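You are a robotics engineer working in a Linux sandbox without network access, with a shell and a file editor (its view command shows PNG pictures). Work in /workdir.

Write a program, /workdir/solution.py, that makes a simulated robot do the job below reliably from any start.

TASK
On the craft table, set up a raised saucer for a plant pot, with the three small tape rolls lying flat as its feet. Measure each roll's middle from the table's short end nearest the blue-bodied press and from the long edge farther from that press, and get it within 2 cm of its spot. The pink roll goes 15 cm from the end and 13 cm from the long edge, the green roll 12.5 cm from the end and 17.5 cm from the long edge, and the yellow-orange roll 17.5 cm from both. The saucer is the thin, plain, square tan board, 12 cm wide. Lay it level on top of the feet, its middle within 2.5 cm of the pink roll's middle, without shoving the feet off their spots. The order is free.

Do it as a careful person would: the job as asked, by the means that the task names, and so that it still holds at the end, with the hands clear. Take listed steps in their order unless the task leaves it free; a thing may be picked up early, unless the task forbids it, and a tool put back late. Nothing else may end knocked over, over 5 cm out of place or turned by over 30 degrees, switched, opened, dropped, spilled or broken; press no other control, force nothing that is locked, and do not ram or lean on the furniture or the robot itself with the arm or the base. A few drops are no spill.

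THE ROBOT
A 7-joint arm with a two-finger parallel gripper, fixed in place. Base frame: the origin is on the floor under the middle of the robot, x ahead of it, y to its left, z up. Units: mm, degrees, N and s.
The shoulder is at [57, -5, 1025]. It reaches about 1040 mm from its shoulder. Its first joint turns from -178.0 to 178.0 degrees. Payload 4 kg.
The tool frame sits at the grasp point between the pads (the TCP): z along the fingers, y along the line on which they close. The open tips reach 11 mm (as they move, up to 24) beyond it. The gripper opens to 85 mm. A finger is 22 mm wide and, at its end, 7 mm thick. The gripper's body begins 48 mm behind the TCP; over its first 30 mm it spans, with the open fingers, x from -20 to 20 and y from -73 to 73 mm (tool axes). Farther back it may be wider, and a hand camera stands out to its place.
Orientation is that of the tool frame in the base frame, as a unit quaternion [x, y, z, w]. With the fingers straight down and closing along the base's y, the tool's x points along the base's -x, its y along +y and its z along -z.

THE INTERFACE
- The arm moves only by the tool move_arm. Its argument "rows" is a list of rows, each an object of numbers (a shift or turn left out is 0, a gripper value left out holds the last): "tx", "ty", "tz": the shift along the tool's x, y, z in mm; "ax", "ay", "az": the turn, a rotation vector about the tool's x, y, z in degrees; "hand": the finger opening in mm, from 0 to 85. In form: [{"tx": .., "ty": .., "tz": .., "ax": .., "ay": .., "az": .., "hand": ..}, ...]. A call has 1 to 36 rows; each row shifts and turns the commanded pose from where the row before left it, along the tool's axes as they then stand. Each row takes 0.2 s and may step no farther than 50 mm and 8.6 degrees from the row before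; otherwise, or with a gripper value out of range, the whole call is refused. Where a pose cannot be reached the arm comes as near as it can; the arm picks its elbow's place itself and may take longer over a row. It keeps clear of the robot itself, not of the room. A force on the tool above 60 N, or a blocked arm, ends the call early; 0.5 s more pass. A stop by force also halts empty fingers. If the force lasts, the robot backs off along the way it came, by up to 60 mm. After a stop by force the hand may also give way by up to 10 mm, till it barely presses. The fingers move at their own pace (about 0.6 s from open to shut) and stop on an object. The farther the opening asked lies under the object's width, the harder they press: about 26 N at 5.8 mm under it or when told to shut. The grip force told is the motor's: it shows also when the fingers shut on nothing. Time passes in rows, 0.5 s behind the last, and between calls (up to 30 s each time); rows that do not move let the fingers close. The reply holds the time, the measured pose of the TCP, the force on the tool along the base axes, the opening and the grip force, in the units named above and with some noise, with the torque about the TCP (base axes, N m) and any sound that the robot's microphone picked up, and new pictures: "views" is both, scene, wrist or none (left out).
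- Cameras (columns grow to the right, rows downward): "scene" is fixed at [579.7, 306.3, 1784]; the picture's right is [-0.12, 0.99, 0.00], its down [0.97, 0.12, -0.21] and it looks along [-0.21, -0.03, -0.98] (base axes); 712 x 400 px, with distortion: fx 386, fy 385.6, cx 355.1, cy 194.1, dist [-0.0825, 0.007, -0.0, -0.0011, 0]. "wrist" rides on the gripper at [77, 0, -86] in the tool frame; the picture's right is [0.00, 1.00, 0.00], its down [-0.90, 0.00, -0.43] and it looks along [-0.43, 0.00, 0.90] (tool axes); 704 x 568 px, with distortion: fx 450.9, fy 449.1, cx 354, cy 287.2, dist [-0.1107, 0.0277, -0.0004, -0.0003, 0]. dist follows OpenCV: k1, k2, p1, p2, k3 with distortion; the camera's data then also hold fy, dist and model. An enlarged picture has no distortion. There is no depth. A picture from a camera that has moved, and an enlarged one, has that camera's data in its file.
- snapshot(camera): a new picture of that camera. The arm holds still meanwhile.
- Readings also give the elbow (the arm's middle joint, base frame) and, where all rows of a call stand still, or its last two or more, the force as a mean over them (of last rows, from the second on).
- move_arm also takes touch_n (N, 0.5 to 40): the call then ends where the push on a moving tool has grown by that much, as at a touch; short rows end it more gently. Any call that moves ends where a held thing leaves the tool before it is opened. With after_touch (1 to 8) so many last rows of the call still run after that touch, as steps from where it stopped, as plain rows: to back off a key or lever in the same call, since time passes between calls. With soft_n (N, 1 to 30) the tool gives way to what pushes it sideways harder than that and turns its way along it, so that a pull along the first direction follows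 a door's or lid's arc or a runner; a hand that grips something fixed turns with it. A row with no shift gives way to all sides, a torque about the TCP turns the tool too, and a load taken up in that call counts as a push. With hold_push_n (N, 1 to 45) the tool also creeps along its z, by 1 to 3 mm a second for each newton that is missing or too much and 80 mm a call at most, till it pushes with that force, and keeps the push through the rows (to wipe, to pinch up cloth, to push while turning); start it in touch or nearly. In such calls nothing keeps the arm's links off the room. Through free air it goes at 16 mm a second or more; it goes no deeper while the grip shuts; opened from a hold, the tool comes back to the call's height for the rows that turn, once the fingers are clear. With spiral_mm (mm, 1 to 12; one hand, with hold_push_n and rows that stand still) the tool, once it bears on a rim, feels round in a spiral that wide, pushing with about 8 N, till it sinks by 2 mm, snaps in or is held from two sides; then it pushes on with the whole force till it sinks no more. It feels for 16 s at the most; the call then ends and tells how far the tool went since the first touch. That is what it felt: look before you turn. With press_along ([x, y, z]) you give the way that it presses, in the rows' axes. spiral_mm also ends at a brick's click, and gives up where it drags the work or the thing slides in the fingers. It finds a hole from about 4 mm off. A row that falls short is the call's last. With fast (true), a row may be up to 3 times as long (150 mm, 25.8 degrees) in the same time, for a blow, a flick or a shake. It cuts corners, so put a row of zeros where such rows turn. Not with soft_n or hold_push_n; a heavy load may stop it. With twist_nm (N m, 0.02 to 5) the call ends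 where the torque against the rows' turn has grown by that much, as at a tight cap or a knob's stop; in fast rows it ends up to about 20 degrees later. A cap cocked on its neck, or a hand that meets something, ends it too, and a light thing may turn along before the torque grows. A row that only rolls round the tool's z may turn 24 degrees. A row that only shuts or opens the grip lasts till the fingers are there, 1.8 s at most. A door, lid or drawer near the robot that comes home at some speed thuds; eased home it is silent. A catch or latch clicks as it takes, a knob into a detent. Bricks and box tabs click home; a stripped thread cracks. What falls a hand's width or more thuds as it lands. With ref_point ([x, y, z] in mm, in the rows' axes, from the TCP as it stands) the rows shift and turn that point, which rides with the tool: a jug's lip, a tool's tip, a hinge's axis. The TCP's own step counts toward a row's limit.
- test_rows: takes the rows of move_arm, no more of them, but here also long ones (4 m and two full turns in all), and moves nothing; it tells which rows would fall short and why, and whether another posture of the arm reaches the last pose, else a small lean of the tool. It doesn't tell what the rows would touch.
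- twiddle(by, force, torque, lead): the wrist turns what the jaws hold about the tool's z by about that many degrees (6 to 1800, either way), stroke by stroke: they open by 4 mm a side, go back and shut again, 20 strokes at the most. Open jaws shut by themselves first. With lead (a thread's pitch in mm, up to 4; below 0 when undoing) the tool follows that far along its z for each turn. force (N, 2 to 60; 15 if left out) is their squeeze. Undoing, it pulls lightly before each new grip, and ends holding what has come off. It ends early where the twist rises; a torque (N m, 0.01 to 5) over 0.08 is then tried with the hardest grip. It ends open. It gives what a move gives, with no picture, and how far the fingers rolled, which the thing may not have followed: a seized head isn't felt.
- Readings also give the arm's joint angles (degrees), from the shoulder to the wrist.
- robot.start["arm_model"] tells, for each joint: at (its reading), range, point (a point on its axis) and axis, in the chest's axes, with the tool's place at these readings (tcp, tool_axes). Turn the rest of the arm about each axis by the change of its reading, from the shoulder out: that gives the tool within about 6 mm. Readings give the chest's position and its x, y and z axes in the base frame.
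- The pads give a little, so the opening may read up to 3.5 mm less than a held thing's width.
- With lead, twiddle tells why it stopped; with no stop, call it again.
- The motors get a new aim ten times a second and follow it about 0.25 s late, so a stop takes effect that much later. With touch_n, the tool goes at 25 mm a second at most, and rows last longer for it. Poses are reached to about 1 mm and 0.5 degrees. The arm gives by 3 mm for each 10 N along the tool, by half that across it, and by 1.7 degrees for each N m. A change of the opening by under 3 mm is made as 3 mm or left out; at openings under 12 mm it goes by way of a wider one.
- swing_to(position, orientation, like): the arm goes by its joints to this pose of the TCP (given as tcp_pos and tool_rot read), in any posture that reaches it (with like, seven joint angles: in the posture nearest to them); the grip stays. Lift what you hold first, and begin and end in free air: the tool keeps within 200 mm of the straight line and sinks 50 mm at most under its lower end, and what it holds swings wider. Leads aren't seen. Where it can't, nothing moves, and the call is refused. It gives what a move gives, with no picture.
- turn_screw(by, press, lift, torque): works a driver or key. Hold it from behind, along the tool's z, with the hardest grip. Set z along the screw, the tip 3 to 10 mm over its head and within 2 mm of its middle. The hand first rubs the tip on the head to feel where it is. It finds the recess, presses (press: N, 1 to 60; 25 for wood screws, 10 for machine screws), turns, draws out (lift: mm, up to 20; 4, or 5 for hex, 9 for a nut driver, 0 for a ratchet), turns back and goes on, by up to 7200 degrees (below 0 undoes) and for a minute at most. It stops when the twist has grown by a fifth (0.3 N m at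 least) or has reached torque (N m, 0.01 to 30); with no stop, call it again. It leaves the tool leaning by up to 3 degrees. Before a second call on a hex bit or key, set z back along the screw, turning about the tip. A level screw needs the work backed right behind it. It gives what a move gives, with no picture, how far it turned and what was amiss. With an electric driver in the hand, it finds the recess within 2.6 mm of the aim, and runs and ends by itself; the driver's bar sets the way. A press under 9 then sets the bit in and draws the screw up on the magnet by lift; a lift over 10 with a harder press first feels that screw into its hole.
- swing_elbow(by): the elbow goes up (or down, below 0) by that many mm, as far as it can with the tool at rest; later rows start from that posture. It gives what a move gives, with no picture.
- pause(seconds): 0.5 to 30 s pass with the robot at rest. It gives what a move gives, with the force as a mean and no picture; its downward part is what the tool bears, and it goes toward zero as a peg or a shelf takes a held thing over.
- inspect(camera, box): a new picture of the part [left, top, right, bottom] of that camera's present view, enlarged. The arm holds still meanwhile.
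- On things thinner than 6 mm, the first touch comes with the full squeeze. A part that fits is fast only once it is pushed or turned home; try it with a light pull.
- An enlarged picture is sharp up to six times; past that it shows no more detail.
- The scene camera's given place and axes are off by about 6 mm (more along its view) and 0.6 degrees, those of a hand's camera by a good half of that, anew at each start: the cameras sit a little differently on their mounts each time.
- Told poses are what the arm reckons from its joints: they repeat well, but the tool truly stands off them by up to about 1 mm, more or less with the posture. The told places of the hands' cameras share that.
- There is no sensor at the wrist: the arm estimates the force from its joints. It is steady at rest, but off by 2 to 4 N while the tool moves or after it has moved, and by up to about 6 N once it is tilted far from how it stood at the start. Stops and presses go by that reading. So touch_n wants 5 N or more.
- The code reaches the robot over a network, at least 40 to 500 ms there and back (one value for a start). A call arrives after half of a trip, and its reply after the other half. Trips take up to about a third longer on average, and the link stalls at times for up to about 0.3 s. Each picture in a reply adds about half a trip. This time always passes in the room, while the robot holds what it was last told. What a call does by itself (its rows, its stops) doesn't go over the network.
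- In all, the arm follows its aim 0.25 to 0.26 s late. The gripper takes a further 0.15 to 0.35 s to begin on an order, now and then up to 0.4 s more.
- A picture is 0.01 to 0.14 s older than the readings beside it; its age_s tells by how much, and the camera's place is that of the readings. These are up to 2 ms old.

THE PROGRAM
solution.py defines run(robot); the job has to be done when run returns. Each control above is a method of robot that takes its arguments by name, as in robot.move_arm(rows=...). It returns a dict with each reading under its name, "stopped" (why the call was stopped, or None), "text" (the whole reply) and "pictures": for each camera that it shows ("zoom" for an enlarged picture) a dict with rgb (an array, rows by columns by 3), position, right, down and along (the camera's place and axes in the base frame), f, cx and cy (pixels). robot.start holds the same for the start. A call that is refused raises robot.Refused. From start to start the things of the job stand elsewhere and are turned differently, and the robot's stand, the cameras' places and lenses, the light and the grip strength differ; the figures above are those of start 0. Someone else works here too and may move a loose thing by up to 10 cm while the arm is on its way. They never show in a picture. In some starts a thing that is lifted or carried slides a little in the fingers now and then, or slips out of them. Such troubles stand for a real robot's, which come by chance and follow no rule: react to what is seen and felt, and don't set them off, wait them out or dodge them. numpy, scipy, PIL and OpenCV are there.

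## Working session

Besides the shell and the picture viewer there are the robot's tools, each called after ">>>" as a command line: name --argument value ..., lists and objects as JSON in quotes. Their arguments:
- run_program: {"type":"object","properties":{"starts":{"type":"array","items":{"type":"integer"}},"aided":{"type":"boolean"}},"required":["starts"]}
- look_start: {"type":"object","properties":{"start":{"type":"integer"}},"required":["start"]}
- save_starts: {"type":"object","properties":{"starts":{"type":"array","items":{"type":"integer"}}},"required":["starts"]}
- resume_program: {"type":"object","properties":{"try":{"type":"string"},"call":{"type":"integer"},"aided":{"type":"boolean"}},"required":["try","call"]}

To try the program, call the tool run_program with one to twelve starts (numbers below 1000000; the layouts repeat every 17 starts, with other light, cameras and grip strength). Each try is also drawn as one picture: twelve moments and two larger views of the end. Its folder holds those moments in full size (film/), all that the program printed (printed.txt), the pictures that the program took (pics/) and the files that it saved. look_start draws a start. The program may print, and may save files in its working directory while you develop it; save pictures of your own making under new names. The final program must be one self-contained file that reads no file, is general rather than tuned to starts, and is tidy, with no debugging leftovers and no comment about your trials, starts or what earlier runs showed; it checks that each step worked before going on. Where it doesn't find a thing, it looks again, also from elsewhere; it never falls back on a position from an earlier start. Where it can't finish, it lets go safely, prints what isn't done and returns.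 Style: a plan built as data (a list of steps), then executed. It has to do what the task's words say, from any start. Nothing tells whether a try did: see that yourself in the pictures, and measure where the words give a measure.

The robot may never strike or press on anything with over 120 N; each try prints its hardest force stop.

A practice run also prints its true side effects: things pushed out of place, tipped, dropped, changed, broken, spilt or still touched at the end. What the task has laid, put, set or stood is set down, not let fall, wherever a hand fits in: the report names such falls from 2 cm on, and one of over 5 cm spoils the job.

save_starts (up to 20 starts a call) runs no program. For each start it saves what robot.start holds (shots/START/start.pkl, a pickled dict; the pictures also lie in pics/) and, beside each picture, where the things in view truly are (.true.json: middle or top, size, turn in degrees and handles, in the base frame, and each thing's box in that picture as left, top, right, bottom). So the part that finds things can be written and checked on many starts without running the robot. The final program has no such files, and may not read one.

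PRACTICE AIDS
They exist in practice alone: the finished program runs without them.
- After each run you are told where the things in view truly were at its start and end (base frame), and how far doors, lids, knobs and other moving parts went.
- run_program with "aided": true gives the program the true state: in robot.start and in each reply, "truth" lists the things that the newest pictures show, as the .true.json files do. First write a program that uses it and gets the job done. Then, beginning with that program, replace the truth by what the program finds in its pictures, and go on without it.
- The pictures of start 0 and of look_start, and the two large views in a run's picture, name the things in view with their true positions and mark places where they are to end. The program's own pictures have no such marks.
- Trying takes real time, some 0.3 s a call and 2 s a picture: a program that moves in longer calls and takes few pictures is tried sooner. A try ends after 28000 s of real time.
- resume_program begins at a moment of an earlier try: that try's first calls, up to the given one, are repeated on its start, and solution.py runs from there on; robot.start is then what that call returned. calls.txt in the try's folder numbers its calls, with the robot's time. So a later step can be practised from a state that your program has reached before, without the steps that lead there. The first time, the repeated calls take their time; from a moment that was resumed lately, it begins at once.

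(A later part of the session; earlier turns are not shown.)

View /workdir/runs/002_start12/pics/000_scene.png

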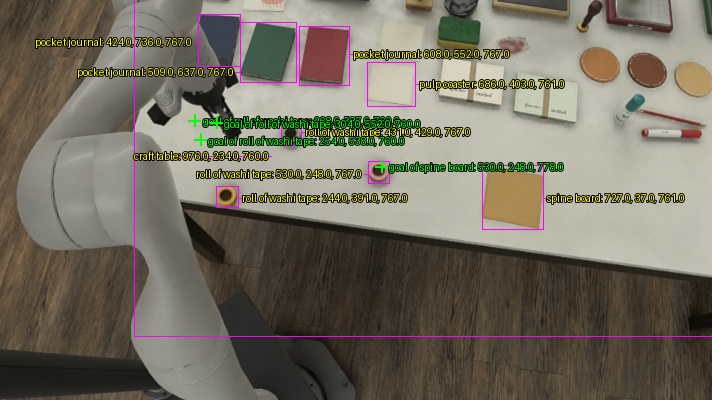

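View /workdir/runs/002_start12/pics/000_wrist.png

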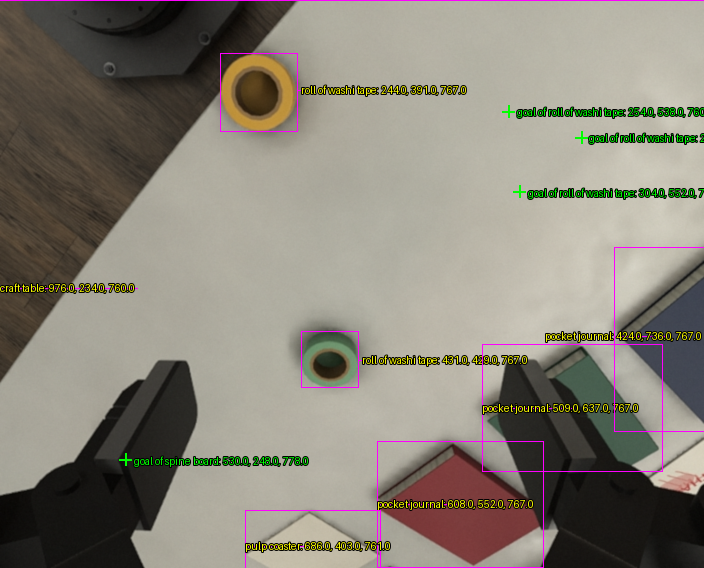

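```bash
cd /workdir; cat > dev.py <<'E'
import pickle,json,numpy as np,cv2
def load(n): return pickle.load(open(f'/workdir/shots/{n}/start.pkl','rb'))
def proj(p,P):
    P=np.asarray(P,float);d=P-p['position']
    x=d@p['right'];y=d@p['down'];z=d@p['along']
    x=x/z;y=y/z
    k=p.get('dist',np.zeros(5));r2=x*x+y*y
    g=1+k[0]*r2+k[1]*r2**2+k[4]*r2**3
    xd=x*g+2*k[2]*x*y+k[3]*(r2+2*x*x);yd=y*g+k[2]*(r2+2*y*y)+2*k[3]*x*y
    return np.stack([p['cx']+p['f']*xd,p['cy']+p.get('fy',p['f'])*yd],-1)
def ortho(p,z,x0,x1,y0,y1,res=1):
    X,Y=np.meshgrid(np.arange(x0,x1,res),np.arange(y1,y0,-res))
    uv=proj(p,np.stack([X,Y,np.full(X.shape,z)],-1)).astype('f4')
    return cv2.remap(p['rgb'],uv[...,0],uv[...,1],cv2.INTER_CUBIC)
E
python3 -c "
from dev import *
from PIL import Image
ims=[]
for n in [0,2,3,8,10,14,16,9]:
    p=load(n)['pictures']['scene']
    im=ortho(p,740,-200,200,-200,200).copy()
    im=np.clip(im*1.8,0,255).astype('u1')
    for k in range(0,400,50):
        cv2.line(im,(k,0),(k,399),(0,255,0) if k==200 else (0,90,0),1);cv2.line(im,(0,k),(399,k),(0,255,0) if k==200 else (0,90,0),1)
    ims.append(im)
Image.fromarray(np.vstack([np.hstack(ims[:4]),np.hstack(ims[4:])])).save('pics/stand.png')
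"
```

```text
(no output)
```

View /workdir/pics/stand.png

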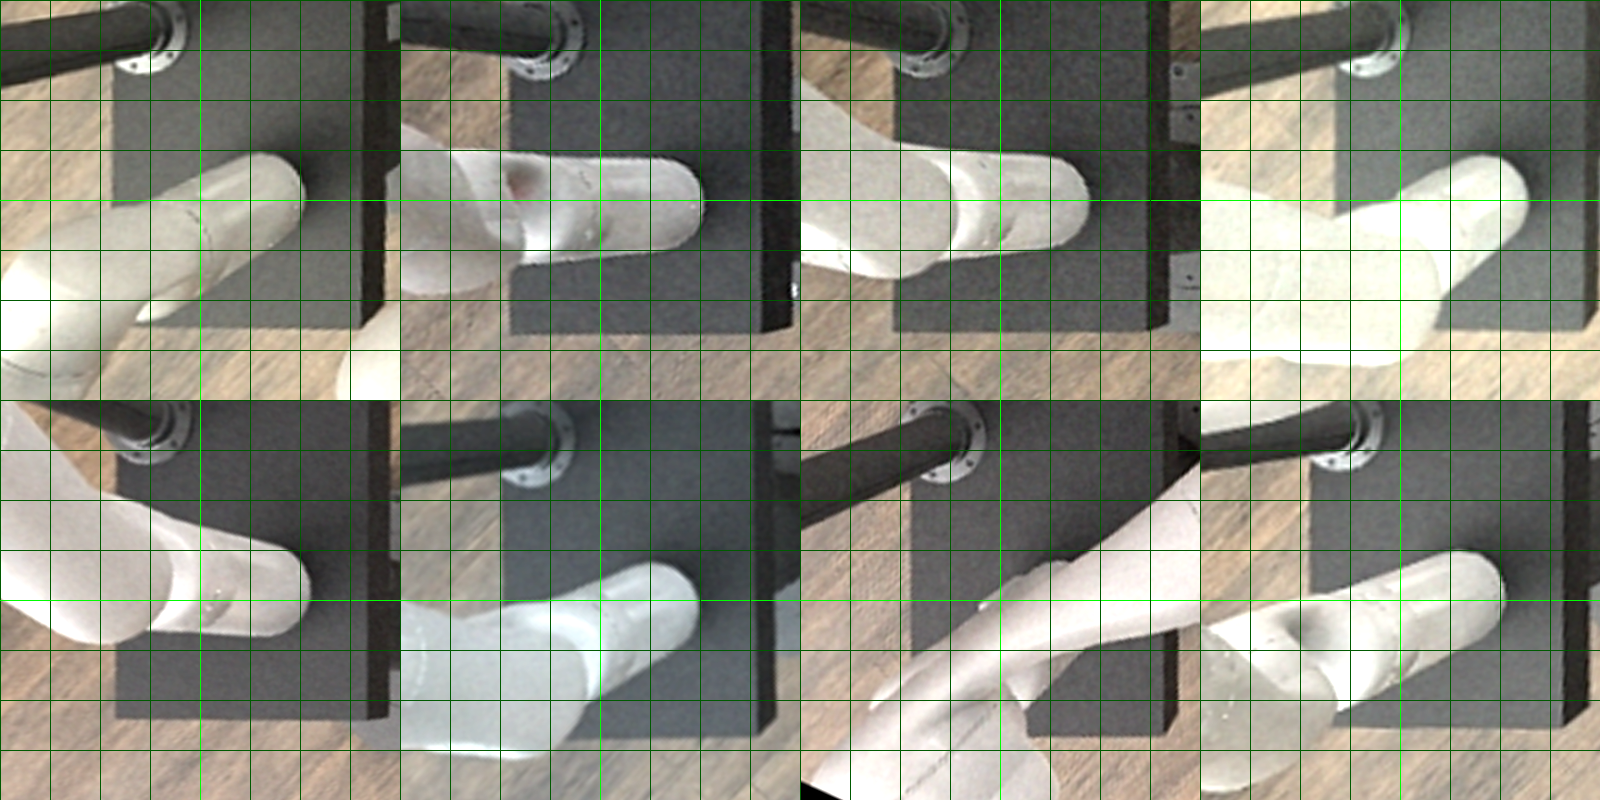

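```bash
cd /workdir; cat > kin.py <<'E'
from dev import *
from scipy.spatial.transform import Rotation as Rot
from scipy.optimize import least_squares
np.set_printoptions(precision=0,suppress=True,linewidth=200)
M=load(0)['arm_model'];CH=np.array([0,0,1024.8])
def fk(q):
    R=np.eye(3);t=np.zeros(3);pts=[]
    for a0,a,p,ax in zip(M['at'],q,M['point'],M['axis']):
        p=np.array(p);pts.append(R@p+t+CH)
        r=Rot.from_rotvec(np.array(ax)/np.linalg.norm(ax)*np.radians(a-a0)).as_matrix()
        t=t+R@(p-r@p);R=R@r
    return R@M['tcp']+t+CH,R@np.array(M['tool_axes']).T,np.array(pts)
def ik(p,R,q0,w3=0.02):
    def f(q):
        a,B,_=fk(q)
        return np.r_[a-p,np.degrees(Rot.from_matrix(B@R.T).as_rotvec())*5,w3*q[2]]
    lo,hi=np.array(M['range']).T
    r=least_squares(f,np.clip(q0,lo+1,hi-1),bounds=(lo,hi))
    return r.x,np.linalg.norm(r.fun[:6])
U=np.array([1,-1,0])/2**.5;V=np.array([1,1,0])/2**.5;Z=np.array([0,0,1.])
def side(h,pitch,s):
    h,pitch=np.radians([h,pitch]);d=np.cos(h)*V-np.sin(h)*U
    z=np.cos(pitch)*d-np.sin(pitch)*Z;y=s*(np.sin(pitch)*d+np.cos(pitch)*Z)
    return np.column_stack([np.cross(y,z),y,z])
if __name__=='__main__':
  for ru,rv in [(300,-380),(400,-380),(300,-480),(400,-480)]:
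    print('stand',ru,rv)
    W=lambda u,v,z:(u-ru)*U+(v-rv)*V+(760+z)*Z
    for name,p,h,pi in [('pinch650',W(650,-45,2),0,0),('pinch750',W(750,-45,2),0,0),('pinch850',W(850,-45,2),0,0),('pinch700/30',W(700,-45,2),30,0),('pinch600/30',W(600,-45,2),30,0),('mid',W(600,100,70),45,15),('mid2',W(400,120,70),60,15),('lay45',W(200,90,45),45,15),('lay60',W(210,100,45),60,15),('lay60',W(210,100,25),60,38),('lay90',W(220,137,45),90,15)]:
        for s in (1,):
            R=side(h,pi,s);w=p-309*R[:,2];az=np.degrees(np.arctan2(w[1],w[0]-60))
            best=None
            for q5 in (-90,0,90):
              for q7 in (-90,90):
                q,e=ik(p,R,[az,30,0,120,q5,-60,q7])
                if best is None or e+abs(q[2])*.02+(q[5]>0)*.3<best[2]: best=(q,e,e+abs(q[2])*.02+(q[5]>0)*.3)
            print('  ',name,s,best[0],round(best[1],1),'elbow',fk(best[0])[2][3],'wrist',w)
E
python3 kin.py
```

```text
stand 300 -380
   pinch650 1 [-48.  86.  -0. 115.  93. -89. 111.] 0.0 elbow [ 335. -317. 1056.] wrist [ 266. -229.  762.]
   pinch750 1 [-48.  83.  -0.  99.  93. -90.  92.] 0.0 elbow [ 338. -312. 1076.] wrist [ 337. -300.  762.]
   pinch850 1 [-47.  85.   0.  79.  92. -91.  74.] 0.0 elbow [ 342. -310. 1064.] wrist [ 407. -371.  762.]
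   pinch700/30 1 [-42.  85.  -0.  78. 116. -98.  74.] 0.0 elbow [ 366. -286. 1062.] wrist [ 440. -344.  762.]
   pinch600/30 1 [-42.  83.  -0.  98. 117. -90.  91.] 0.0 elbow [ 368. -282. 1076.] wrist [ 369. -274.  762.]
   mid 1 [-19.  66.  -0.  88. 114. -85.  66.] 0.0 elbow [ 422. -133. 1194.] wrist [ 552. -171.  910.]
   mid2 1 [ -1.  63.  -0. 105. 109. -79.  78.] 0.0 elbow [ 434.  -11. 1217.] wrist [502.  -5. 910.]
   lay45 1 [ 27.  73.  -0. 141.  59. -92. 120.] 0.0 elbow [ 421.  178. 1146.] wrist [262. 105. 885.]
   lay60 1 [ 21.  67.  -0. 126.  81. -77. 103.] 0.0 elbow [ 422.  134. 1191.] wrist [353. 115. 885.]
   lay60 1 [ 31.  51.  -0. 129.  74. -52.  90.] 0.0 elbow [ 343.  163. 1290.] wrist [339. 168. 975.]
   lay90 1 [ 25.  69.  -0.  90. 114. -83.  70.] 0.0 elbow [ 419.  158. 1178.] wrist [520. 211. 885.]
stand 400 -380
   pinch650 1 [-50.  94.  -0. 128.  94. -87. 132.] 0.0 elbow [ 326. -325.  995.] wrist [ 195. -158.  762.]
   pinch750 1 [-48.  86.  -0. 115.  93. -89. 111.] 0.0 elbow [ 335. -317. 1056.] wrist [ 266. -229.  762.]
   pinch850 1 [-48.  83.  -0.  99.  93. -90.  92.] 0.0 elbow [ 338. -312. 1076.] wrist [ 337. -300.  762.]
   pinch700/30 1 [-42.  83.  -0.  98. 117. -90.  91.] 0.0 elbow [ 368. -282. 1076.] wrist [ 369. -274.  762.]
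   pinch600/30 1 [-41.  85.  -0. 114. 114. -82. 108.] 0.0 elbow [ 375. -277. 1058.] wrist [ 298. -203.  762.]
   mid 1 [-14.  63.  -0. 107. 106. -78.  79.] 0.0 elbow [ 422.  -93. 1219.] wrist [ 481. -100.  910.]
   mid2 1 [ 10.  62.  -0. 117.  96. -75.  89.] 0.0 elbow [ 426.   58. 1224.] wrist [431.  65. 910.]
   lay45 1 [  53.   74.   -0.  142.   37. -104.  112.] 0.0 elbow [ 309.  320. 1138.] wrist [191. 175. 885.]
   lay60 1 [ 40.  68.  -0. 131.  62. -83. 107.] 0.0 elbow [ 364.  244. 1183.] wrist [282. 185. 885.]
   lay60 1 [ 49.  51.  -0. 131.  55. -53.  92.] 0.0 elbow [ 280.  242. 1290.] wrist [268. 239. 975.]
   lay90 1 [ 36.  68.   0.  95. 103. -78.  73.] 0.0 elbow [ 379.  223. 1186.] wrist [449. 282. 885.]
stand 300 -480
   pinch650 1 [-30.  85.   0. 113.  76. -95. 108.] 0.0 elbow [ 420. -215. 1060.] wrist [ 337. -158.  762.]
   pinch750 1 [-34.  83.  -0.  97.  79. -90.  90.] 0.0 elbow [ 405. -236. 1076.] wrist [ 407. -229.  762.]
   pinch850 1 [-36.  85.  -0.  77.  81. -87.  73.] 0.0 elbow [ 397. -250. 1062.] wrist [ 478. -300.  762.]
   pinch700/30 1 [-31.  86.  -0.  74. 105. -96.  71.] 0.0 elbow [ 415. -223. 1057.] wrist [ 510. -274.  762.]
   pinch600/30 1 [-28.  83.  -0.  95. 103. -91.  88.] 0.0 elbow [ 425. -203. 1076.] wrist [ 440. -203.  762.]
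   mid 1 [-10.  70.  -0.  76. 107. -83.  56.] 0.0 elbow [ 447.  -76. 1170.] wrist [ 622. -100.  910.]
   mid2 1 [  7.  66.  -0.  89. 103. -80.  65.] 0.0 elbow [ 442.   42. 1196.] wrist [572.  65. 910.]
   lay45 1 [ 32.  66.   0. 125.  56. -81. 100.] 0.0 elbow [ 388.  203. 1193.] wrist [332. 175. 885.]
   lay60 1 [ 27.  66.  -0. 110.  79. -74.  85.] 0.0 elbow [ 404.  168. 1199.] wrist [424. 185. 885.]
   lay60 1 [ 34.  53.  -0. 111.  84. -48.  70.] 0.0 elbow [ 341.  184. 1278.] wrist [410. 239. 975.]
   lay90 1 [ 28.  75.  -0.  67. 113. -88.  54.] 0.0 elbow [ 422.  185. 1132.] wrist [591. 282. 885.]
stand 400 -480
   pinch650 1 [ -23.   92.    0.  126.   73. -103.  127.] 0.0 elbow [ 443. -172. 1007.] wrist [266. -88. 762.]
   pinch750 1 [-30.  85.   0. 113.  76. -95. 108.] 0.0 elbow [ 420. -215. 1060.] wrist [ 337. -158.  762.]
   pinch850 1 [-34.  83.  -0.  97.  79. -90.  90.] 0.0 elbow [ 405. -236. 1076.] wrist [ 407. -229.  762.]
   pinch700/30 1 [-28.  83.  -0.  95. 103. -91.  88.] 0.0 elbow [ 425. -203. 1076.] wrist [ 440. -203.  762.]
   pinch600/30 1 [-23.  84.   0. 111.  98. -88. 105.] 0.0 elbow [ 442. -171. 1065.] wrist [ 369. -132.  762.]
   mid 1 [ -4.  65.  -0.  94.  99. -77.  69.] 0.0 elbow [ 440.  -29. 1204.] wrist [552. -30. 910.]
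   mid2 1 [ 17.  63.  -0. 101.  92. -75.  74.] 0.0 elbow [ 422.  105. 1213.] wrist [502. 136. 910.]
   lay45 1 [ 50.  67.  -0. 126.  38. -85.  98.] 0.0 elbow [ 310.  294. 1192.] wrist [262. 246. 885.]
   lay60 1 [ 41.  65.  -0. 113.  64. -74.  89.] 0.0 elbow [ 353.  247. 1199.] wrist [353. 256. 885.]
   lay60 1 [ 48.  53.  -0. 112.  69. -45.  72.] 0.0 elbow [ 289.  244. 1279.] wrist [339. 309. 975.]
   lay90 1 [ 37.  73.  -0.  72. 105. -82.  56.] 0.0 elbow [ 384.  240. 1145.] wrist [520. 353. 885.]
```

```bash
cd /workdir; cat > lib0.py <<'E'
import numpy as np, cv2
from scipy.spatial.transform import Rotation as Rot
np.set_printoptions(precision=1,suppress=True,linewidth=200)
Z=np.array([0,0,1.])
class Arm:
    def __init__(s,robot): s.r=robot; s.last=robot.start
    @property
    def p(s): return np.array(s.last['tcp_pos'],float)
    @property
    def R(s): return Rot.from_quat(s.last['tool_rot']).as_matrix()
    def rows(s,poses,hand=None):
        p,R=s.p,s.R;out=[]
        for q,Q,*h in poses:
            t=R.T@(q-p);a=np.degrees(Rot.from_matrix(R.T@Q).as_rotvec())
            row=dict(zip(('tx','ty','tz','ax','ay','az'),map(float,np.r_[t,a])))
            if h: row['hand']=h[0]
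            elif hand is not None: row['hand']=hand
            out.append(row);p,R=q,Q
        return out
    def line(s,q,Q=None,step=40,turn=8,start=None):
        p,R=start or (s.p,s.R);Q=R if Q is None else Q
        w=Rot.from_matrix(R.T@Q).as_rotvec()
        n=int(max(1,np.ceil(np.linalg.norm(q-p)/step),np.ceil(np.degrees(np.linalg.norm(w))/turn)))
        return [(p+(q-p)*k/n,R@Rot.from_rotvec(w*k/n).as_matrix()) for k in range(1,n+1)]
    def run(s,poses,hand=None,tag='',views='none',**kw):
        rows=s.rows(poses,hand)
        for i in range(0,len(rows),36):
            s.last=s.r.move_arm(rows=rows[i:i+36],views=views if i+36>=len(rows) else 'none',**kw)
            if s.last['stopped']: break
        L=s.last
        print(tag,'t',L['t'],'err',s.p-poses[-1][0],round(np.degrees(Rot.from_matrix(s.R.T@poses[-1][1]).magnitude()),1),'p',s.p,'F',L['wrist_force'],'w',L['width'],L['grasp_force'],'q',np.round(L['joint angles']).astype(int).tolist(),L['stopped'] or '')
        return L
    def go(s,q,Q=None,step=40,turn=8,**kw): return s.run(s.line(q,Q,step,turn),**kw)
    def grip(s,w,**kw): return s.run([(s.p,s.R)],hand=w,**kw)
U=np.array([1,-1,0])/2**.5;V=np.array([1,1,0])/2**.5
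def side(h,pitch):
    h,pitch=np.radians([h,pitch]);d=np.cos(h)*V-np.sin(h)*U
    z=np.cos(pitch)*d-np.sin(pitch)*Z;y=(np.sin(pitch)*d+np.cos(pitch)*Z)
    return np.column_stack([np.cross(y,z),y,z])
def down(az):
    a=np.radians(az);x=np.array([np.cos(a),np.sin(a),0]);return np.column_stack([x,np.cross(-Z,x),-Z])
E
cat lib0.py > solution.py; cat >> solution.py <<'E'
def run(robot):
    A=Arm(robot);T=robot.start['truth']
    t=[x for x in T if x['name']=='craft table'][0]
    C=np.array(t['top'])-875*U-425*V
    W=lambda u,v,z=0:C+u*U+v*V+z*Z
    rolls=[np.array(x['centre']) for x in T if x['name'].startswith('roll')]
    A.go(A.p,down(100),tag='turn');A.go(W(150,150,80),down(70),hand=0,tag='over')
    A.go(W(150,150,32),tag='near')
    L=A.go(W(150,150,15),step=1,touch_n=5,tag='touch');print(L['text'])
    L=robot.pause(seconds=0.5);print(L['text']);A.last=L
    A.go(W(150,150,80),hand=70,tag='up')
    for i,(u,v),az in [(1,(125,175),135),(2,(175,175),135),(0,(150,130),45)]:
        r=rolls[i]*[1,1,0]+[0,0,760]
        A.go(r+100*Z,down(45),hand=70,tag='hover',views='wrist')
        A.go(r+24*Z,step=20,tag='down')
        A.grip(36,tag='grip',views='wrist')
        A.go(r+50*Z,step=15,tag='lift')
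        A.go(W(u,v,50),down(az),tag='carry')
        A.go(W(u,v,24),step=8,tag='set')
        A.grip(54,tag='open')
        A.go(W(u,v,100),tag='up',views='wrist')
    b=[x for x in T if x['name']=='spine board'][0]
    c=np.array(b['centre'])*[1,1,0]+[0,0,763]
    dy=(b['yaw']+45+45)%90-45
    A.go(c+100*Z,down(45+dy),hand=60,tag='hover board',views='wrist')
    A.go(c+26*Z,step=20,tag='near')
    L=A.go(c+10*Z,step=1,touch_n=6,tag='touch')
    g=W(790,30);g[2]=A.p[2]
    L=A.go(g,down(45),step=8,turn=3,hold_push_n=8,tag='drag',views='both');print(L['text'])
    print([x for x in L['truth'] if x['name']=='spine board'])
    L=A.go(A.p+120*Z,tag='up',views='both')
    print([x for x in L['truth'] if x['name']=='spine board'],W(790,30))
E
```

```text
(no output)
```

>>> run_program --starts '[0]' --aided true

```text
start 0: the program ran to its end; ended at 71 s after 35 calls; force stops 0; side effects: none; picture: runs/003_start0/film.png
truly, at the start (base frame, mm): roll of washi tape middle [407.0, 361.0, 767.0], turned 45.0 degrees; craft table top [940.0, 269.0, 760.0], turned -45.0 degrees; roll of washi tape middle [236.0, 450.0, 767.0], turned 40.0 degrees; roll of washi tape middle [564.0, 374.0, 767.0], turned -139.0 degrees; spine board middle [675.0, 95.0, 761.0], turned 174.0 degrees
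truly, at the end (base frame, mm): roll of washi tape middle [216.0, 581.0, 767.0], turned 46.0 degrees; roll of washi tape middle [235.0, 528.0, 767.0], turned 64.0 degrees; roll of washi tape middle [509.0, 414.0, 767.0], turned -136.0 degrees; spine board middle [601.0, 49.0, 761.0], turned 136.0 degrees; invitation box middle [909.0, 202.0, 766.0], turned -48.0 degrees; invitation box middle [799.0, 333.0, 766.0], turned -46.0 degrees; pulp coaster middle [650.0, 439.0, 761.0], turned -45.0 degrees
, 55, -30, 59, 26, 71, -1] 
hover t 46.5 err [ 0.8  0.2 -0.2] 0.4 p [407.8 361.2 859.8] F [1.8, 1.0, -0.8] w 70.4 0.1 q [32, 39, -23, 91, 18, 54, -16] 
down t 48.1 err [-0.3  0.2  0.2] 0.3 p [406.7 361.2 784.2] F [0.7, -0.6, 0.5] w 70.4 0.1 q [34, 46, -20, 94, 21, 44, -18] 
grip t 49.5 err [ 0.  -0.1 -0.1] 0.0 p [406.7 361.1 784.1] F [0.8, -0.3, 0.5] w 41.9 19.4 q [34, 46, -20, 94, 21, 44, -18] 
lift t 50.6 err [ 0.  -0.6  0.4] 0.0 p [407.  360.4 810.4] F [0.3, 0.7, -0.4] w 41.9 19.2 q [32, 44, -22, 93, 21, 47, -18] 
carry t 52.9 err [ 0.3  0.1 -0.6] 0.3 p [219.1 573.2 809.4] F [0.7, 0.3, -0.9] w 41.9 20.4 q [65, 53, -19, 70, 18, 59, -41] 
set t 54.4 err [-2.7  6.4 11.7] 0.6 p [216.1 579.5 795.7] F [-3.1, 4.7, 14.4] w 41.9 19.6 q [66, 55, -19, 70, 19, 57, -42] 
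open t 56.1 err [0.  0.6 0.1] 0.0 p [216.1 580.1 795.8] F [0.6, -0.7, 0.1] w 53.6 0.0 q [66, 55, -19, 70, 18, 57, -42] 
up t 57.1 err [  2.9  -7.2 -10.6] 0.6 p [221.7 565.9 849.4] F [0.2, 0.3, -1.5] w 53.6 0.0 q [64, 50, -20, 70, 17, 63, -40] 
hover board t 61.5 err [ 0.2  0.4 -0.1] 0.2 p [675.2  95.4 862.9] F [0.3, 0.4, -0.2] w 59.5 0.1 q [-4, 55, -31, 59, 26, 72, 60] 
near t 63.1 err [ 0.4  0.8 -0.2] 0.3 p [675.4  95.8 788.8] F [0.7, 1.2, -0.9] w 59.5 0.2 q [-4, 60, -29, 62, 28, 64, 59] 
touch t 66.2 err [0.8 0.8 8.9] 0.2 p [675.8  95.8 781.9] F [0.3, 1.2, 0.2] w 60.1 0.1 q [-4, 61, -29, 63, 28, 63, 59] stopped in row 12: the force on the tool changed by as much as was asked; the commanded pose now lies on the row's line, as far along as the tool got
drag t 69.4 err [ 2.8  0.2 -0.5] 0.7 p [603.4  50.  781.4] F [4.2, 1.1, 7.7] w 60.8 1.6 q [-6, 50, -20, 84, 20, 48, 25] 
t: 69.4
tcp_pos: [603.4, 50.0, 781.4]
tool_rot: [0.923, 0.385, 0.006, 0.0]
wrist_force: [4.2, 1.1, 7.7]
wrist_torque: [0.11, 0.37, -0.06]
width: 60.8
grasp_force: 1.6
joint angles: [-6.1, 50.1, -19.6, 84.5, 20.0, 48.2, 25.0]
elbow: [379.0, -40.0, 1296.1]
joints allow a turn about the tool's z of: [260.0, -180.0]
chest position: [0.1, 0.0, 1024.8]
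chest axes: [[1.0, 0.0, 0.0001], [0.0, 1.0, 0.0], [-0.0001, 0.0, 1.0]]
[{'name': 'spine board', 'centre': [603.0, 50.0, 761.0], 'size': [120.0, 120.0, 3.0], 'yaw': 136.0, 'tilt': 0, 'foot_top_z': [760.0, 763.0]}]
up t 70.8 err [-2.8 -0.5 -4.7] 0.5 p [600.6  49.5 896.7] F [0.0, 0.7, -1.4] w 59.5 0.2 q [-7, 41, -22, 78, 16, 64, 28] 
[{'name': 'spine board', 'centre': [601.0, 49.0, 761.0], 'size': [120.0, 120.0, 3.0], 'yaw': 136.0, 'tilt': 0, 'foot_top_z': [760.0, 763.0]}] [600.6  49.8 760. ]
```

```bash
cd /workdir; head -c 6500 runs/003_start0/printed.txt; ls runs/003_start0 runs/003_start0/pics
```

```text
turn t 2.8 err [-0.2 -0.3 -0.2] 0.2 p [ 451.1   87.4 1044.5] F [-0.4, -0.3, -1.7] w 85.2 0.1 q [-20, 18, -44, 90, 13, 76, 75] 
over t 7.2 err [2.  0.5 1.8] 0.4 p [234.9 587.7 841.8] F [-0.6, 0.6, -0.6] w 0.0 19.4 q [61, 55, -28, 63, 24, 68, -18] 
near t 9.0 err [-0.9  0.5 -1.6] 0.1 p [232.  587.7 790.4] F [1.0, 0.9, -2.0] w 0.0 19.1 q [62, 58, -26, 66, 25, 62, -19] 
touch t 11.9 err [-0.2  0.1  8.9] 0.0 p [232.7 587.3 783.9] F [1.4, 0.5, -1.2] w 0.0 19.5 q [62, 59, -26, 66, 25, 61, -19] stopped in row 11: the force on the tool changed by as much as was asked; the commanded pose now lies on the row's line, as far along as the tool got
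t: 11.9
tcp_pos: [232.7, 587.3, 783.9]
tool_rot: [0.82, 0.572, -0.003, 0.001]
wrist_force: [1.4, 0.5, -1.2]
wrist_torque: [0.05, 0.31, -0.08]
width: 0.0
grasp_force: 19.5
joint angles: [61.6, 58.9, -26.2, 65.8, 25.4, 61.0, -19.2]
elbow: [236.0, 313.0, 1244.9]
joints allow a turn about the tool's z of: [200.0, -210.0]
chest position: [0.2, 0.0, 1024.8]
chest axes: [[1.0, 0.0, 0.0], [0.0, 1.0, 0.0], [0.0, 0.0, 1.0]]
stopped in row 11: the force on the tool changed by as much as was asked; the commanded pose now lies on the row's line, as far along as the tool got
t: 13.1
tcp_pos: [232.7, 587.4, 783.9]
tool_rot: [0.82, 0.572, -0.003, 0.001]
wrist_force: [1.4, 0.5, -1.4]
mean force: [1.43, 0.51, -1.29]
wrist_torque: [0.08, 0.29, -0.07]
width: 0.0
grasp_force: 19.3
joint angles: [61.6, 58.9, -26.2, 65.8, 25.4, 61.0, -19.2]
elbow: [236.0, 313.0, 1244.9]
chest position: [0.2, 0.0, 1024.8]
chest axes: [[1.0, 0.0, 0.0], [0.0, 1.0, 0.0], [0.0, 0.0, 1.0]]
up t 14.2 err [-0.6 -0.9  0.3] 0.3 p [232.3 586.3 840.3] F [-0.5, 0.4, -1.8] w 70.1 0.0 q [62, 54, -27, 64, 24, 67, -18] 
hover t 15.8 err [ 0.9  0.7 -0.1] 0.2 p [236.9 450.7 859.9] F [1.5, 0.1, -1.3] w 70.1 0.0 q [54, 37, -23, 94, 17, 52, -38] 
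down t 17.4 err [-0.7 -0.5 -1.1] 0.1 p [235.3 449.5 782.9] F [0.0, 0.7, -1.5] w 70.1 0.1 q [56, 44, -19, 98, 20, 41, -41] 
grip t 18.8 err [ 0.3 -0.1  0.3] 0.1 p [235.6 449.4 783.2] F [-0.2, 1.0, -1.5] w 41.5 19.9 q [56, 44, -19, 98, 20, 41, -41] 
lift t 20.0 err [-0.1 -0.3  0.6] 0.0 p [235.9 449.7 810.6] F [1.2, 0.1, -1.4] w 41.5 19.5 q [56, 42, -20, 97, 19, 45, -40] 
carry t 22.3 err [  1.1 -53.6  -1.1] 28.0 p [234.  569.  808.9] F [0.3, 0.3, -1.1] w 36.3 0.0 q [56, 57, -36, 70, 33, 64, 13] stopped in row 9: the held thing left the tool; the commanded pose is now the measured one
set t 24.5 err [-0.8 -0.5 -0.5] 0.1 p [232.1 622.1 783.5] F [1.9, 0.3, -0.7] w 36.3 0.1 q [62, 65, -34, 55, 33, 68, 16] 
open t 25.8 err [0.2 0.  0.3] 0.2 p [232.3 622.1 783.8] F [1.8, 0.3, -0.7] w 54.2 0.0 q [62, 65, -34, 55, 33, 68, 16] 
up t 27.0 err [0.  0.4 0.9] 0.0 p [232.9 623.  860.9] F [0.0, -0.2, -0.7] w 54.2 0.0 q [62, 60, -35, 51, 31, 77, 18] 
hover t 29.9 err [ 0.4  0.1 -1.2] 0.4 p [564.4 374.1 858.8] F [0.7, 1.3, -1.0] w 70.4 0.1 q [27, 55, -24, 58, 20, 71, -3] 
down t 31.5 err [ 0.3 -0.1  0.7] 0.3 p [564.3 373.9 784.7] F [0.5, 0.1, -0.8] w 70.4 0.1 q [26, 60, -23, 62, 23, 62, -5] 
grip t 33.1 err [-0.3 -0.1 -0.1] 0.0 p [564.  373.8 784.6] F [0.4, 0.4, -1.0] w 41.9 19.3 q [26, 60, -23, 62, 23, 62, -5] 
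lift t 34.4 err [0.4 0.5 0.7] 0.0 p [564.4 374.5 810.7] F [1.1, 0.0, -0.7] w 41.9 19.0 q [26, 58, -24, 60, 22, 66, -4] 
carry t 36.1 err [ 166.  -120.7   -0.6] 50.8 p [434.2 466.5 809.4] F [1.4, 0.0, -0.6] w 36.3 0.1 q [37, 56, -31, 69, 29, 62, 14] stopped in row 6: the held thing left the tool; the commanded pose is now the measured one
set t 42.0 err [0.8 0.7 1.3] 0.0 p [269.  587.9 785.3] F [0.8, 0.9, -1.7] w 36.3 0.1 q [58, 60, -28, 62, 28, 63, -2] 
open t 43.3 err [ 0.1  0.  -0.1] 0.0 p [269.1 587.9 785.2] F [0.7, 0.8, -1.5] w 54.2 0.0 q [58, 60, -28, 62, 28, 63, -2] 
up t 44.4 err [-0.7 -0.5  0.8] 0.1 p [267.5 586.7 860.8] F [0.3, 1.7, -0.3] w 54.2 0.0 q [58, 55, -30, 59, 26, 71, -1] 
hover t 46.5 err [ 0.8  0.2 -0.2] 0.4 p [407.8 361.2 859.8] F [1.8, 1.0, -0.8] w 70.4 0.1 q [32, 39, -23, 91, 18, 54, -16] 
down t 48.1 err [-0.3  0.2  0.2] 0.3 p [406.7 361.2 784.2] F [0.7, -0.6, 0.5] w 70.4 0.1 q [34, 46, -20, 94, 21, 44, -18] 
grip t 49.5 err [ 0.  -0.1 -0.1] 0.0 p [406.7 361.1 784.1] F [0.8, -0.3, 0.5] w 41.9 19.4 q [34, 46, -20, 94, 21, 44, -18] 
lift t 50.6 err [ 0.  -0.6  0.4] 0.0 p [407.  360.4 810.4] F [0.3, 0.7, -0.4] w 41.9 19.2 q [32, 44, -22, 93, 21, 47, -18] 
carry t 52.9 err [ 0.3  0.1 -0.6] 0.3 p [219.1 573.2 809.4] F [0.7, 0.3, -0.9] w 41.9 20.4 q [65, 53, -19, 70, 18, 59, -41] 
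set t 54.4 err [-2.7  6.4 11.7] 0.6 p [216.1 579.5 795.7] F [-3.1, 4.7, 14.4] w 41.9 19.6 q [66, 55, -19, 70, 19, 57, -42] 
open t 56.1 err [0.  0.6 0.1] 0.0 p [216.1 580.1 795.8] F [0.6, -0.7, 0.1] w 53.6 0.0 q [66, 55, -19, 70, 18, 57, -42] 
up t 57.1 err [  2.9  -7.2 -10.6] 0.6 p [221.7 565.9 849.4] F [0.2, 0.3, -1.5] w 53.6 0.0 q [64, 50, -20, 70, 17, 63, -40] 
hover board t 61.5 err [ 0.2  0.4 -0.1] 0.2 p [675.2  95.4 862.9] F [0.3, 0.4, -0.2] w 59.5 0.1 q [-4, 55, -31, 59, 26, 72, 60] 
near t 63.1 err [ 0.4  0.8 -0.2] 0.3 p [675.4  95.8 788.8] F [0.7, 1.2, -0.9] w 59.5 0.2 q [-4, 60, -29, 62, 28, 64, 59] 
touch t 66.2 err [0.8 0.8 8.9] 0.2 p [675.8  95.8 781.9] F [0.3, 1.2, 0.2] w 60.1 0.1 q [-4, 61, -29, 63, 28, 63, 59] stopped in row 12: the force on the tool changed by as much as was asked; the commanded pose now lies on the row's line, as far along as the tool got
drag t 69.4 err [ 2.8  0.2 -0.5] 0.7 p [603.4  50.  781.4] F [4.2, 1.1, 7.7] w 60.8 1.6 q [-6, 50, -20, 84, 20, 48, 25] 
t: 69.4
tcp_pos: [603.4, 50.0, 781.4]
tool_rot: [0.923, 0.385, 0.006, 0.0]
wrist_force: [4.2, 1.1, 7.7]
wrist_torque: [0.11, 0.37, -0.06]
width: 60.8
grasp_force: 1.6
joint angles: [-6.1, 50.1, -19.6, 84.5, 20.0, 48.2, 25.0]
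elbow: [379.0, -40.0, 1296.1]
joints allow a turn about the tool's z of: [260.0, -180.0]
chest position: [0.1, 0.0, 1024.8]
chest axes: [[1.0, 0.0, 0.0001], [0.0, 1.0, 0.0], [-0.0001, 0.0, 1.0]]
[{'name': 'spine board', 'centre': [603.0, 50.0, 761.0], 'size': [120.0, 120.0, 3.0], 'yaw': 136.0, 'tilt': 0, 'foot_top_z': [760.0, 763.0]}]
up t 70.8 err [-2.8 -0.5 -4.7] 0.5 p [600.6  49.5 896.7] F [0.0, 0.7, -1.4] w 59.5 0.2 q [-7, 41, -22, 78, 16, 64, 28] 
[{'name': 'spine board', 'centre': [601.0, 49.0, 761.0], 'size': [120.0, 120.0, 3.0], 'yaw': 136.0, 'tilt': 0, 'foot_top_z': [760.0, 763.0]}] [600.6  49.8 760. ]
runs/003_start0:
calls.txt
film
film.png
pics
printed.txt
solution.py

runs/003_start0/pics:
000_scene.json
000_scene.png
000_wrist.json
000_wrist.png
009_wrist.json
009_wrist.png
011_wrist.json
011_wrist.png
018_wrist.json
018_wrist.png
019_wrist.json
019_wrist.png
022_wrist.json
022_wrist.png
029_wrist.json
029_wrist.png
030_wrist.json
030_wrist.png
033_wrist.json
033_wrist.png
039_wrist.json
039_wrist.png
040_wrist.json
040_wrist.png
044_scene.json
044_scene.png
044_wrist.json
044_wrist.png
045_scene.json
045_scene.png
045_wrist.json
045_wrist.png
```

View /workdir/runs/003_start0/film.png

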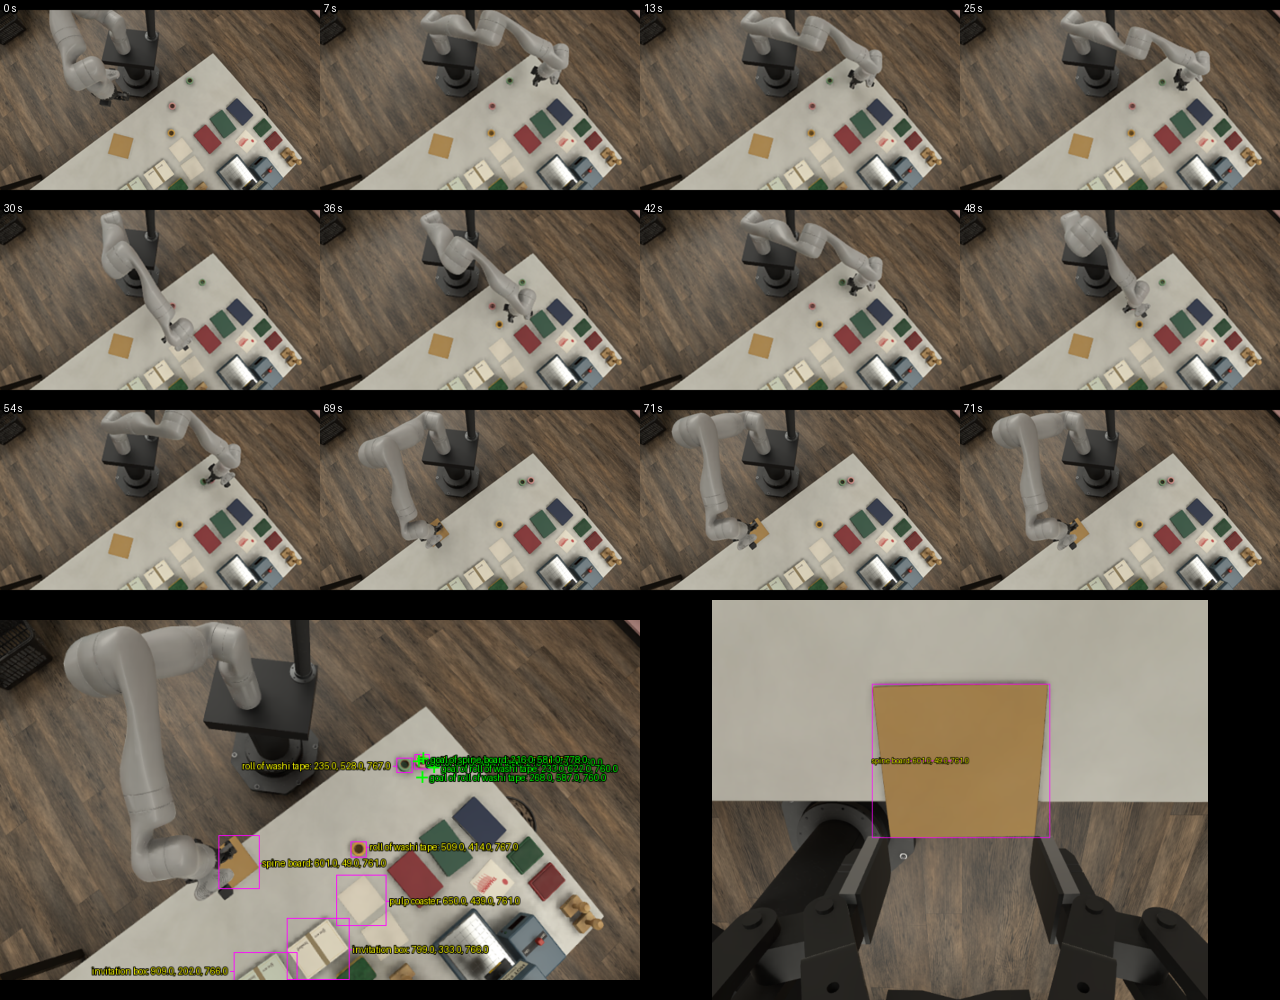

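```bash
cd /workdir; python3 -c "
from PIL import Image
W=Image.new('RGB',(528*3,426*2))
for i,n in enumerate(['009','011','022','033','039','040']):
    W.paste(Image.open(f'runs/003_start0/pics/{n}_wrist.png').resize((528,426)),((i%3)*528,(i//3)*426))
W.save('pics/a.png')
"; cat runs/003_start0/calls.txt | cut -c1-200 | head -20
```

```text
1 2.8 s move_arm
2 7.2 s move_arm
3 9.0 s move_arm
4 11.9 s move_arm
5 13.1 s pause
6 14.2 s move_arm
7 15.8 s move_arm
8 17.4 s move_arm
9 18.8 s move_arm
10 20.0 s move_arm
11 22.3 s move_arm
12 24.5 s move_arm
13 25.8 s move_arm
14 27.0 s move_arm
15 29.9 s move_arm
16 31.5 s move_arm
17 33.1 s move_arm
18 34.4 s move_arm
19 36.1 s move_arm
20 42.0 s move_arm
```

View /workdir/pics/a.png

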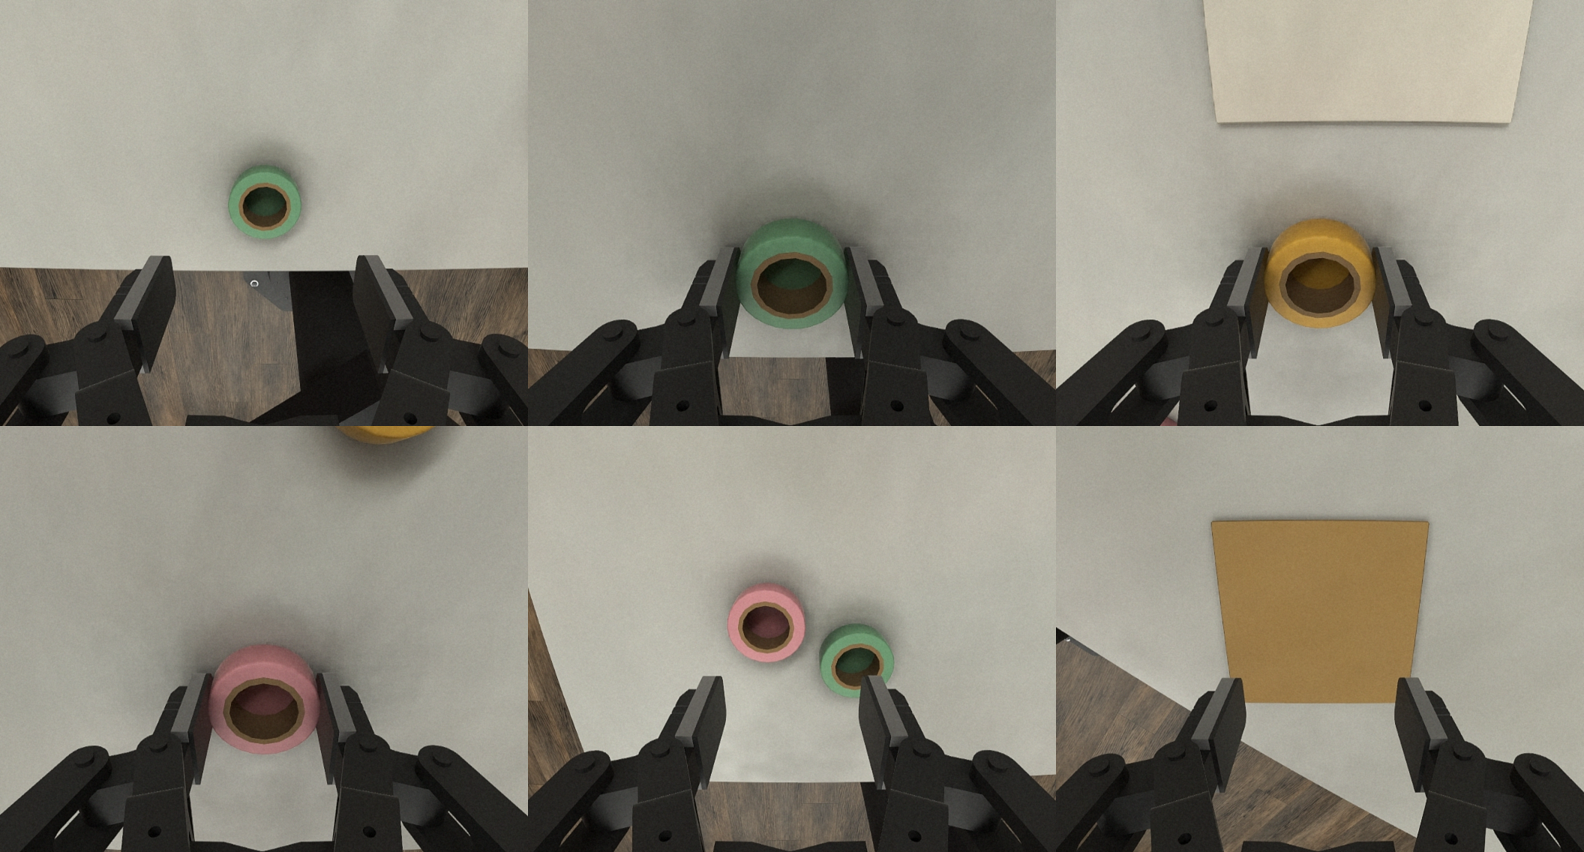

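```bash
cd /workdir; cat lib0.py > solution.py; cat >> solution.py <<'E'
def run(robot):
    A=Arm(robot);T=robot.start['truth']
    t=[x for x in T if x['name']=='craft table'][0]
    C=np.array(t['top'])-875*U-425*V
    W=lambda u,v,z=0:C+u*U+v*V+z*Z
    uv=lambda p:np.array([(p-C)@U,(p-C)@V,p[2]-760])
    def truth():
        L=robot.snapshot(camera='scene');a=L['truth'];L=robot.snapshot(camera='wrist');return a+L['truth']
    def show(tag):
        print(tag,sorted({(x['name'][:4],tuple(uv(np.array(x['centre'])).round().tolist()),x['yaw'],x['tilt']) for x in truth() if x['name'][:4] in('roll','spin')}))
    rolls=[np.array(x['centre']) for x in T if x['name'].startswith('roll')]
    A.go(A.p,down(100),tag='turn')
    for i,(u,v),az in [(1,(125,175),135),(2,(175,175),135),(0,(150,130),45)]:
      for k in range(4):
        r=rolls[i]*[1,1,0]+[0,0,760]
        A.go(r+100*Z,down(45),hand=70,tag='hover')
        A.go(r+23*Z,step=20,tag='down')
        A.grip(30,tag='grip')
        A.go(r+45*Z,step=15,tag='lift')
        L=A.go(W(u,v,45),down(az),tag='carry',step=25,turn=5)
        if L['stopped']:
            q=A.p;A.go(A.p+80*Z,hand=70);show('dropped')
            rolls[i]=min([np.array(x['centre']) for x in truth() if x['name'].startswith('roll')],key=lambda c:np.linalg.norm(c-q))
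            continue
        A.go(W(u,v,23),step=8,tag='set')
        A.grip(54,tag='open')
        A.go(W(u,v,100),tag='up')
        break
    show('feet')
    b=[x for x in truth() if x['name']=='spine board'][0]
    c=np.array(b['centre'])*[1,1,0]+[0,0,763]
    dy=(b['yaw']+45+45)%90-45
    A.go(c+100*Z,down(45+dy),hand=60,tag='hover board')
    A.go(c+26*Z,step=20,tag='near')
    L=A.go(c+10*Z,step=1,touch_n=6,tag='touch')
    up=uv(np.zeros(3))[0]+400
    g=W(up,28);g[2]=A.p[2]
    L=A.go(g,down(45),step=8,turn=3,hold_push_n=8,tag='drag')
    L=A.go(A.p+120*Z,tag='up');show('dragged')
    b=[x for x in truth() if x['name']=='spine board'][0]
    c=np.array(b['centre'])*[1,1,0]+[0,0,762]
    depth=22;R=side(0,0)
    tcp=c-(60-depth+24)*R[:,2]
    A.last=robot.swing_to(position=list(tcp-60*R[:,2]+140*Z),orientation=list(Rot.from_matrix(R).as_quat()),like=[-40,70,0,105,85,-80,95]);print(A.last['text'])
    A.go(tcp-60*R[:,2],R,hand=30,tag='front',step=25)
    A.go(tcp,R,step=15,tag='in',views='both')
    A.grip(0,tag='pinch',views='both')
    A.go(tcp+15*Z,R,step=5,tag='lift0')
    A.go(tcp+70*Z,side(0,15),step=10,turn=3,tag='lift',views='both');show('held')
    A.go(W(up-60,70,70),side(35,15),step=20,turn=4,tag='carry1')
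    h=52;th=15;R=side(h,th);d=side(h,0)[:,2]
    far=W(150,138,15)+60*d
    tcp=far+1.5*R[:,1]-(120-depth+24)*R[:,2]
    A.go(tcp+20*Z,R,step=20,turn=4,tag='carry2',views='both');show('over')
    A.go(tcp,R,step=4,tag='lower',views='both');show('lowered')
    near=far-120*R[:,2]
    def pose(near,pitch,w,dep):
        R=side(h,pitch);return (near+w/2*R[:,1]+(dep-22.8)*R[:,2],R,w)
    A.run([pose(near,th,20,depth)],tag='open',views='both');show('opened')
    P=[]
    for s in np.linspace(0,1,13)[1:]:
        a=np.radians(th*(1-s));n=far-120*(np.cos(a)*d-np.sin(a)*Z)
        P.append(pose(n,th+(36-th)*min(1,s*1.3),20,depth+(10-depth)*s))
    A.run(P,tag='pivot',views='both');show('pivoted')
    A.go(A.p-25*d,step=5,tag='out')
    A.go(A.p-20*d+100*Z,tag='away',views='both');show('end')
E
```

```text
(no output)
```

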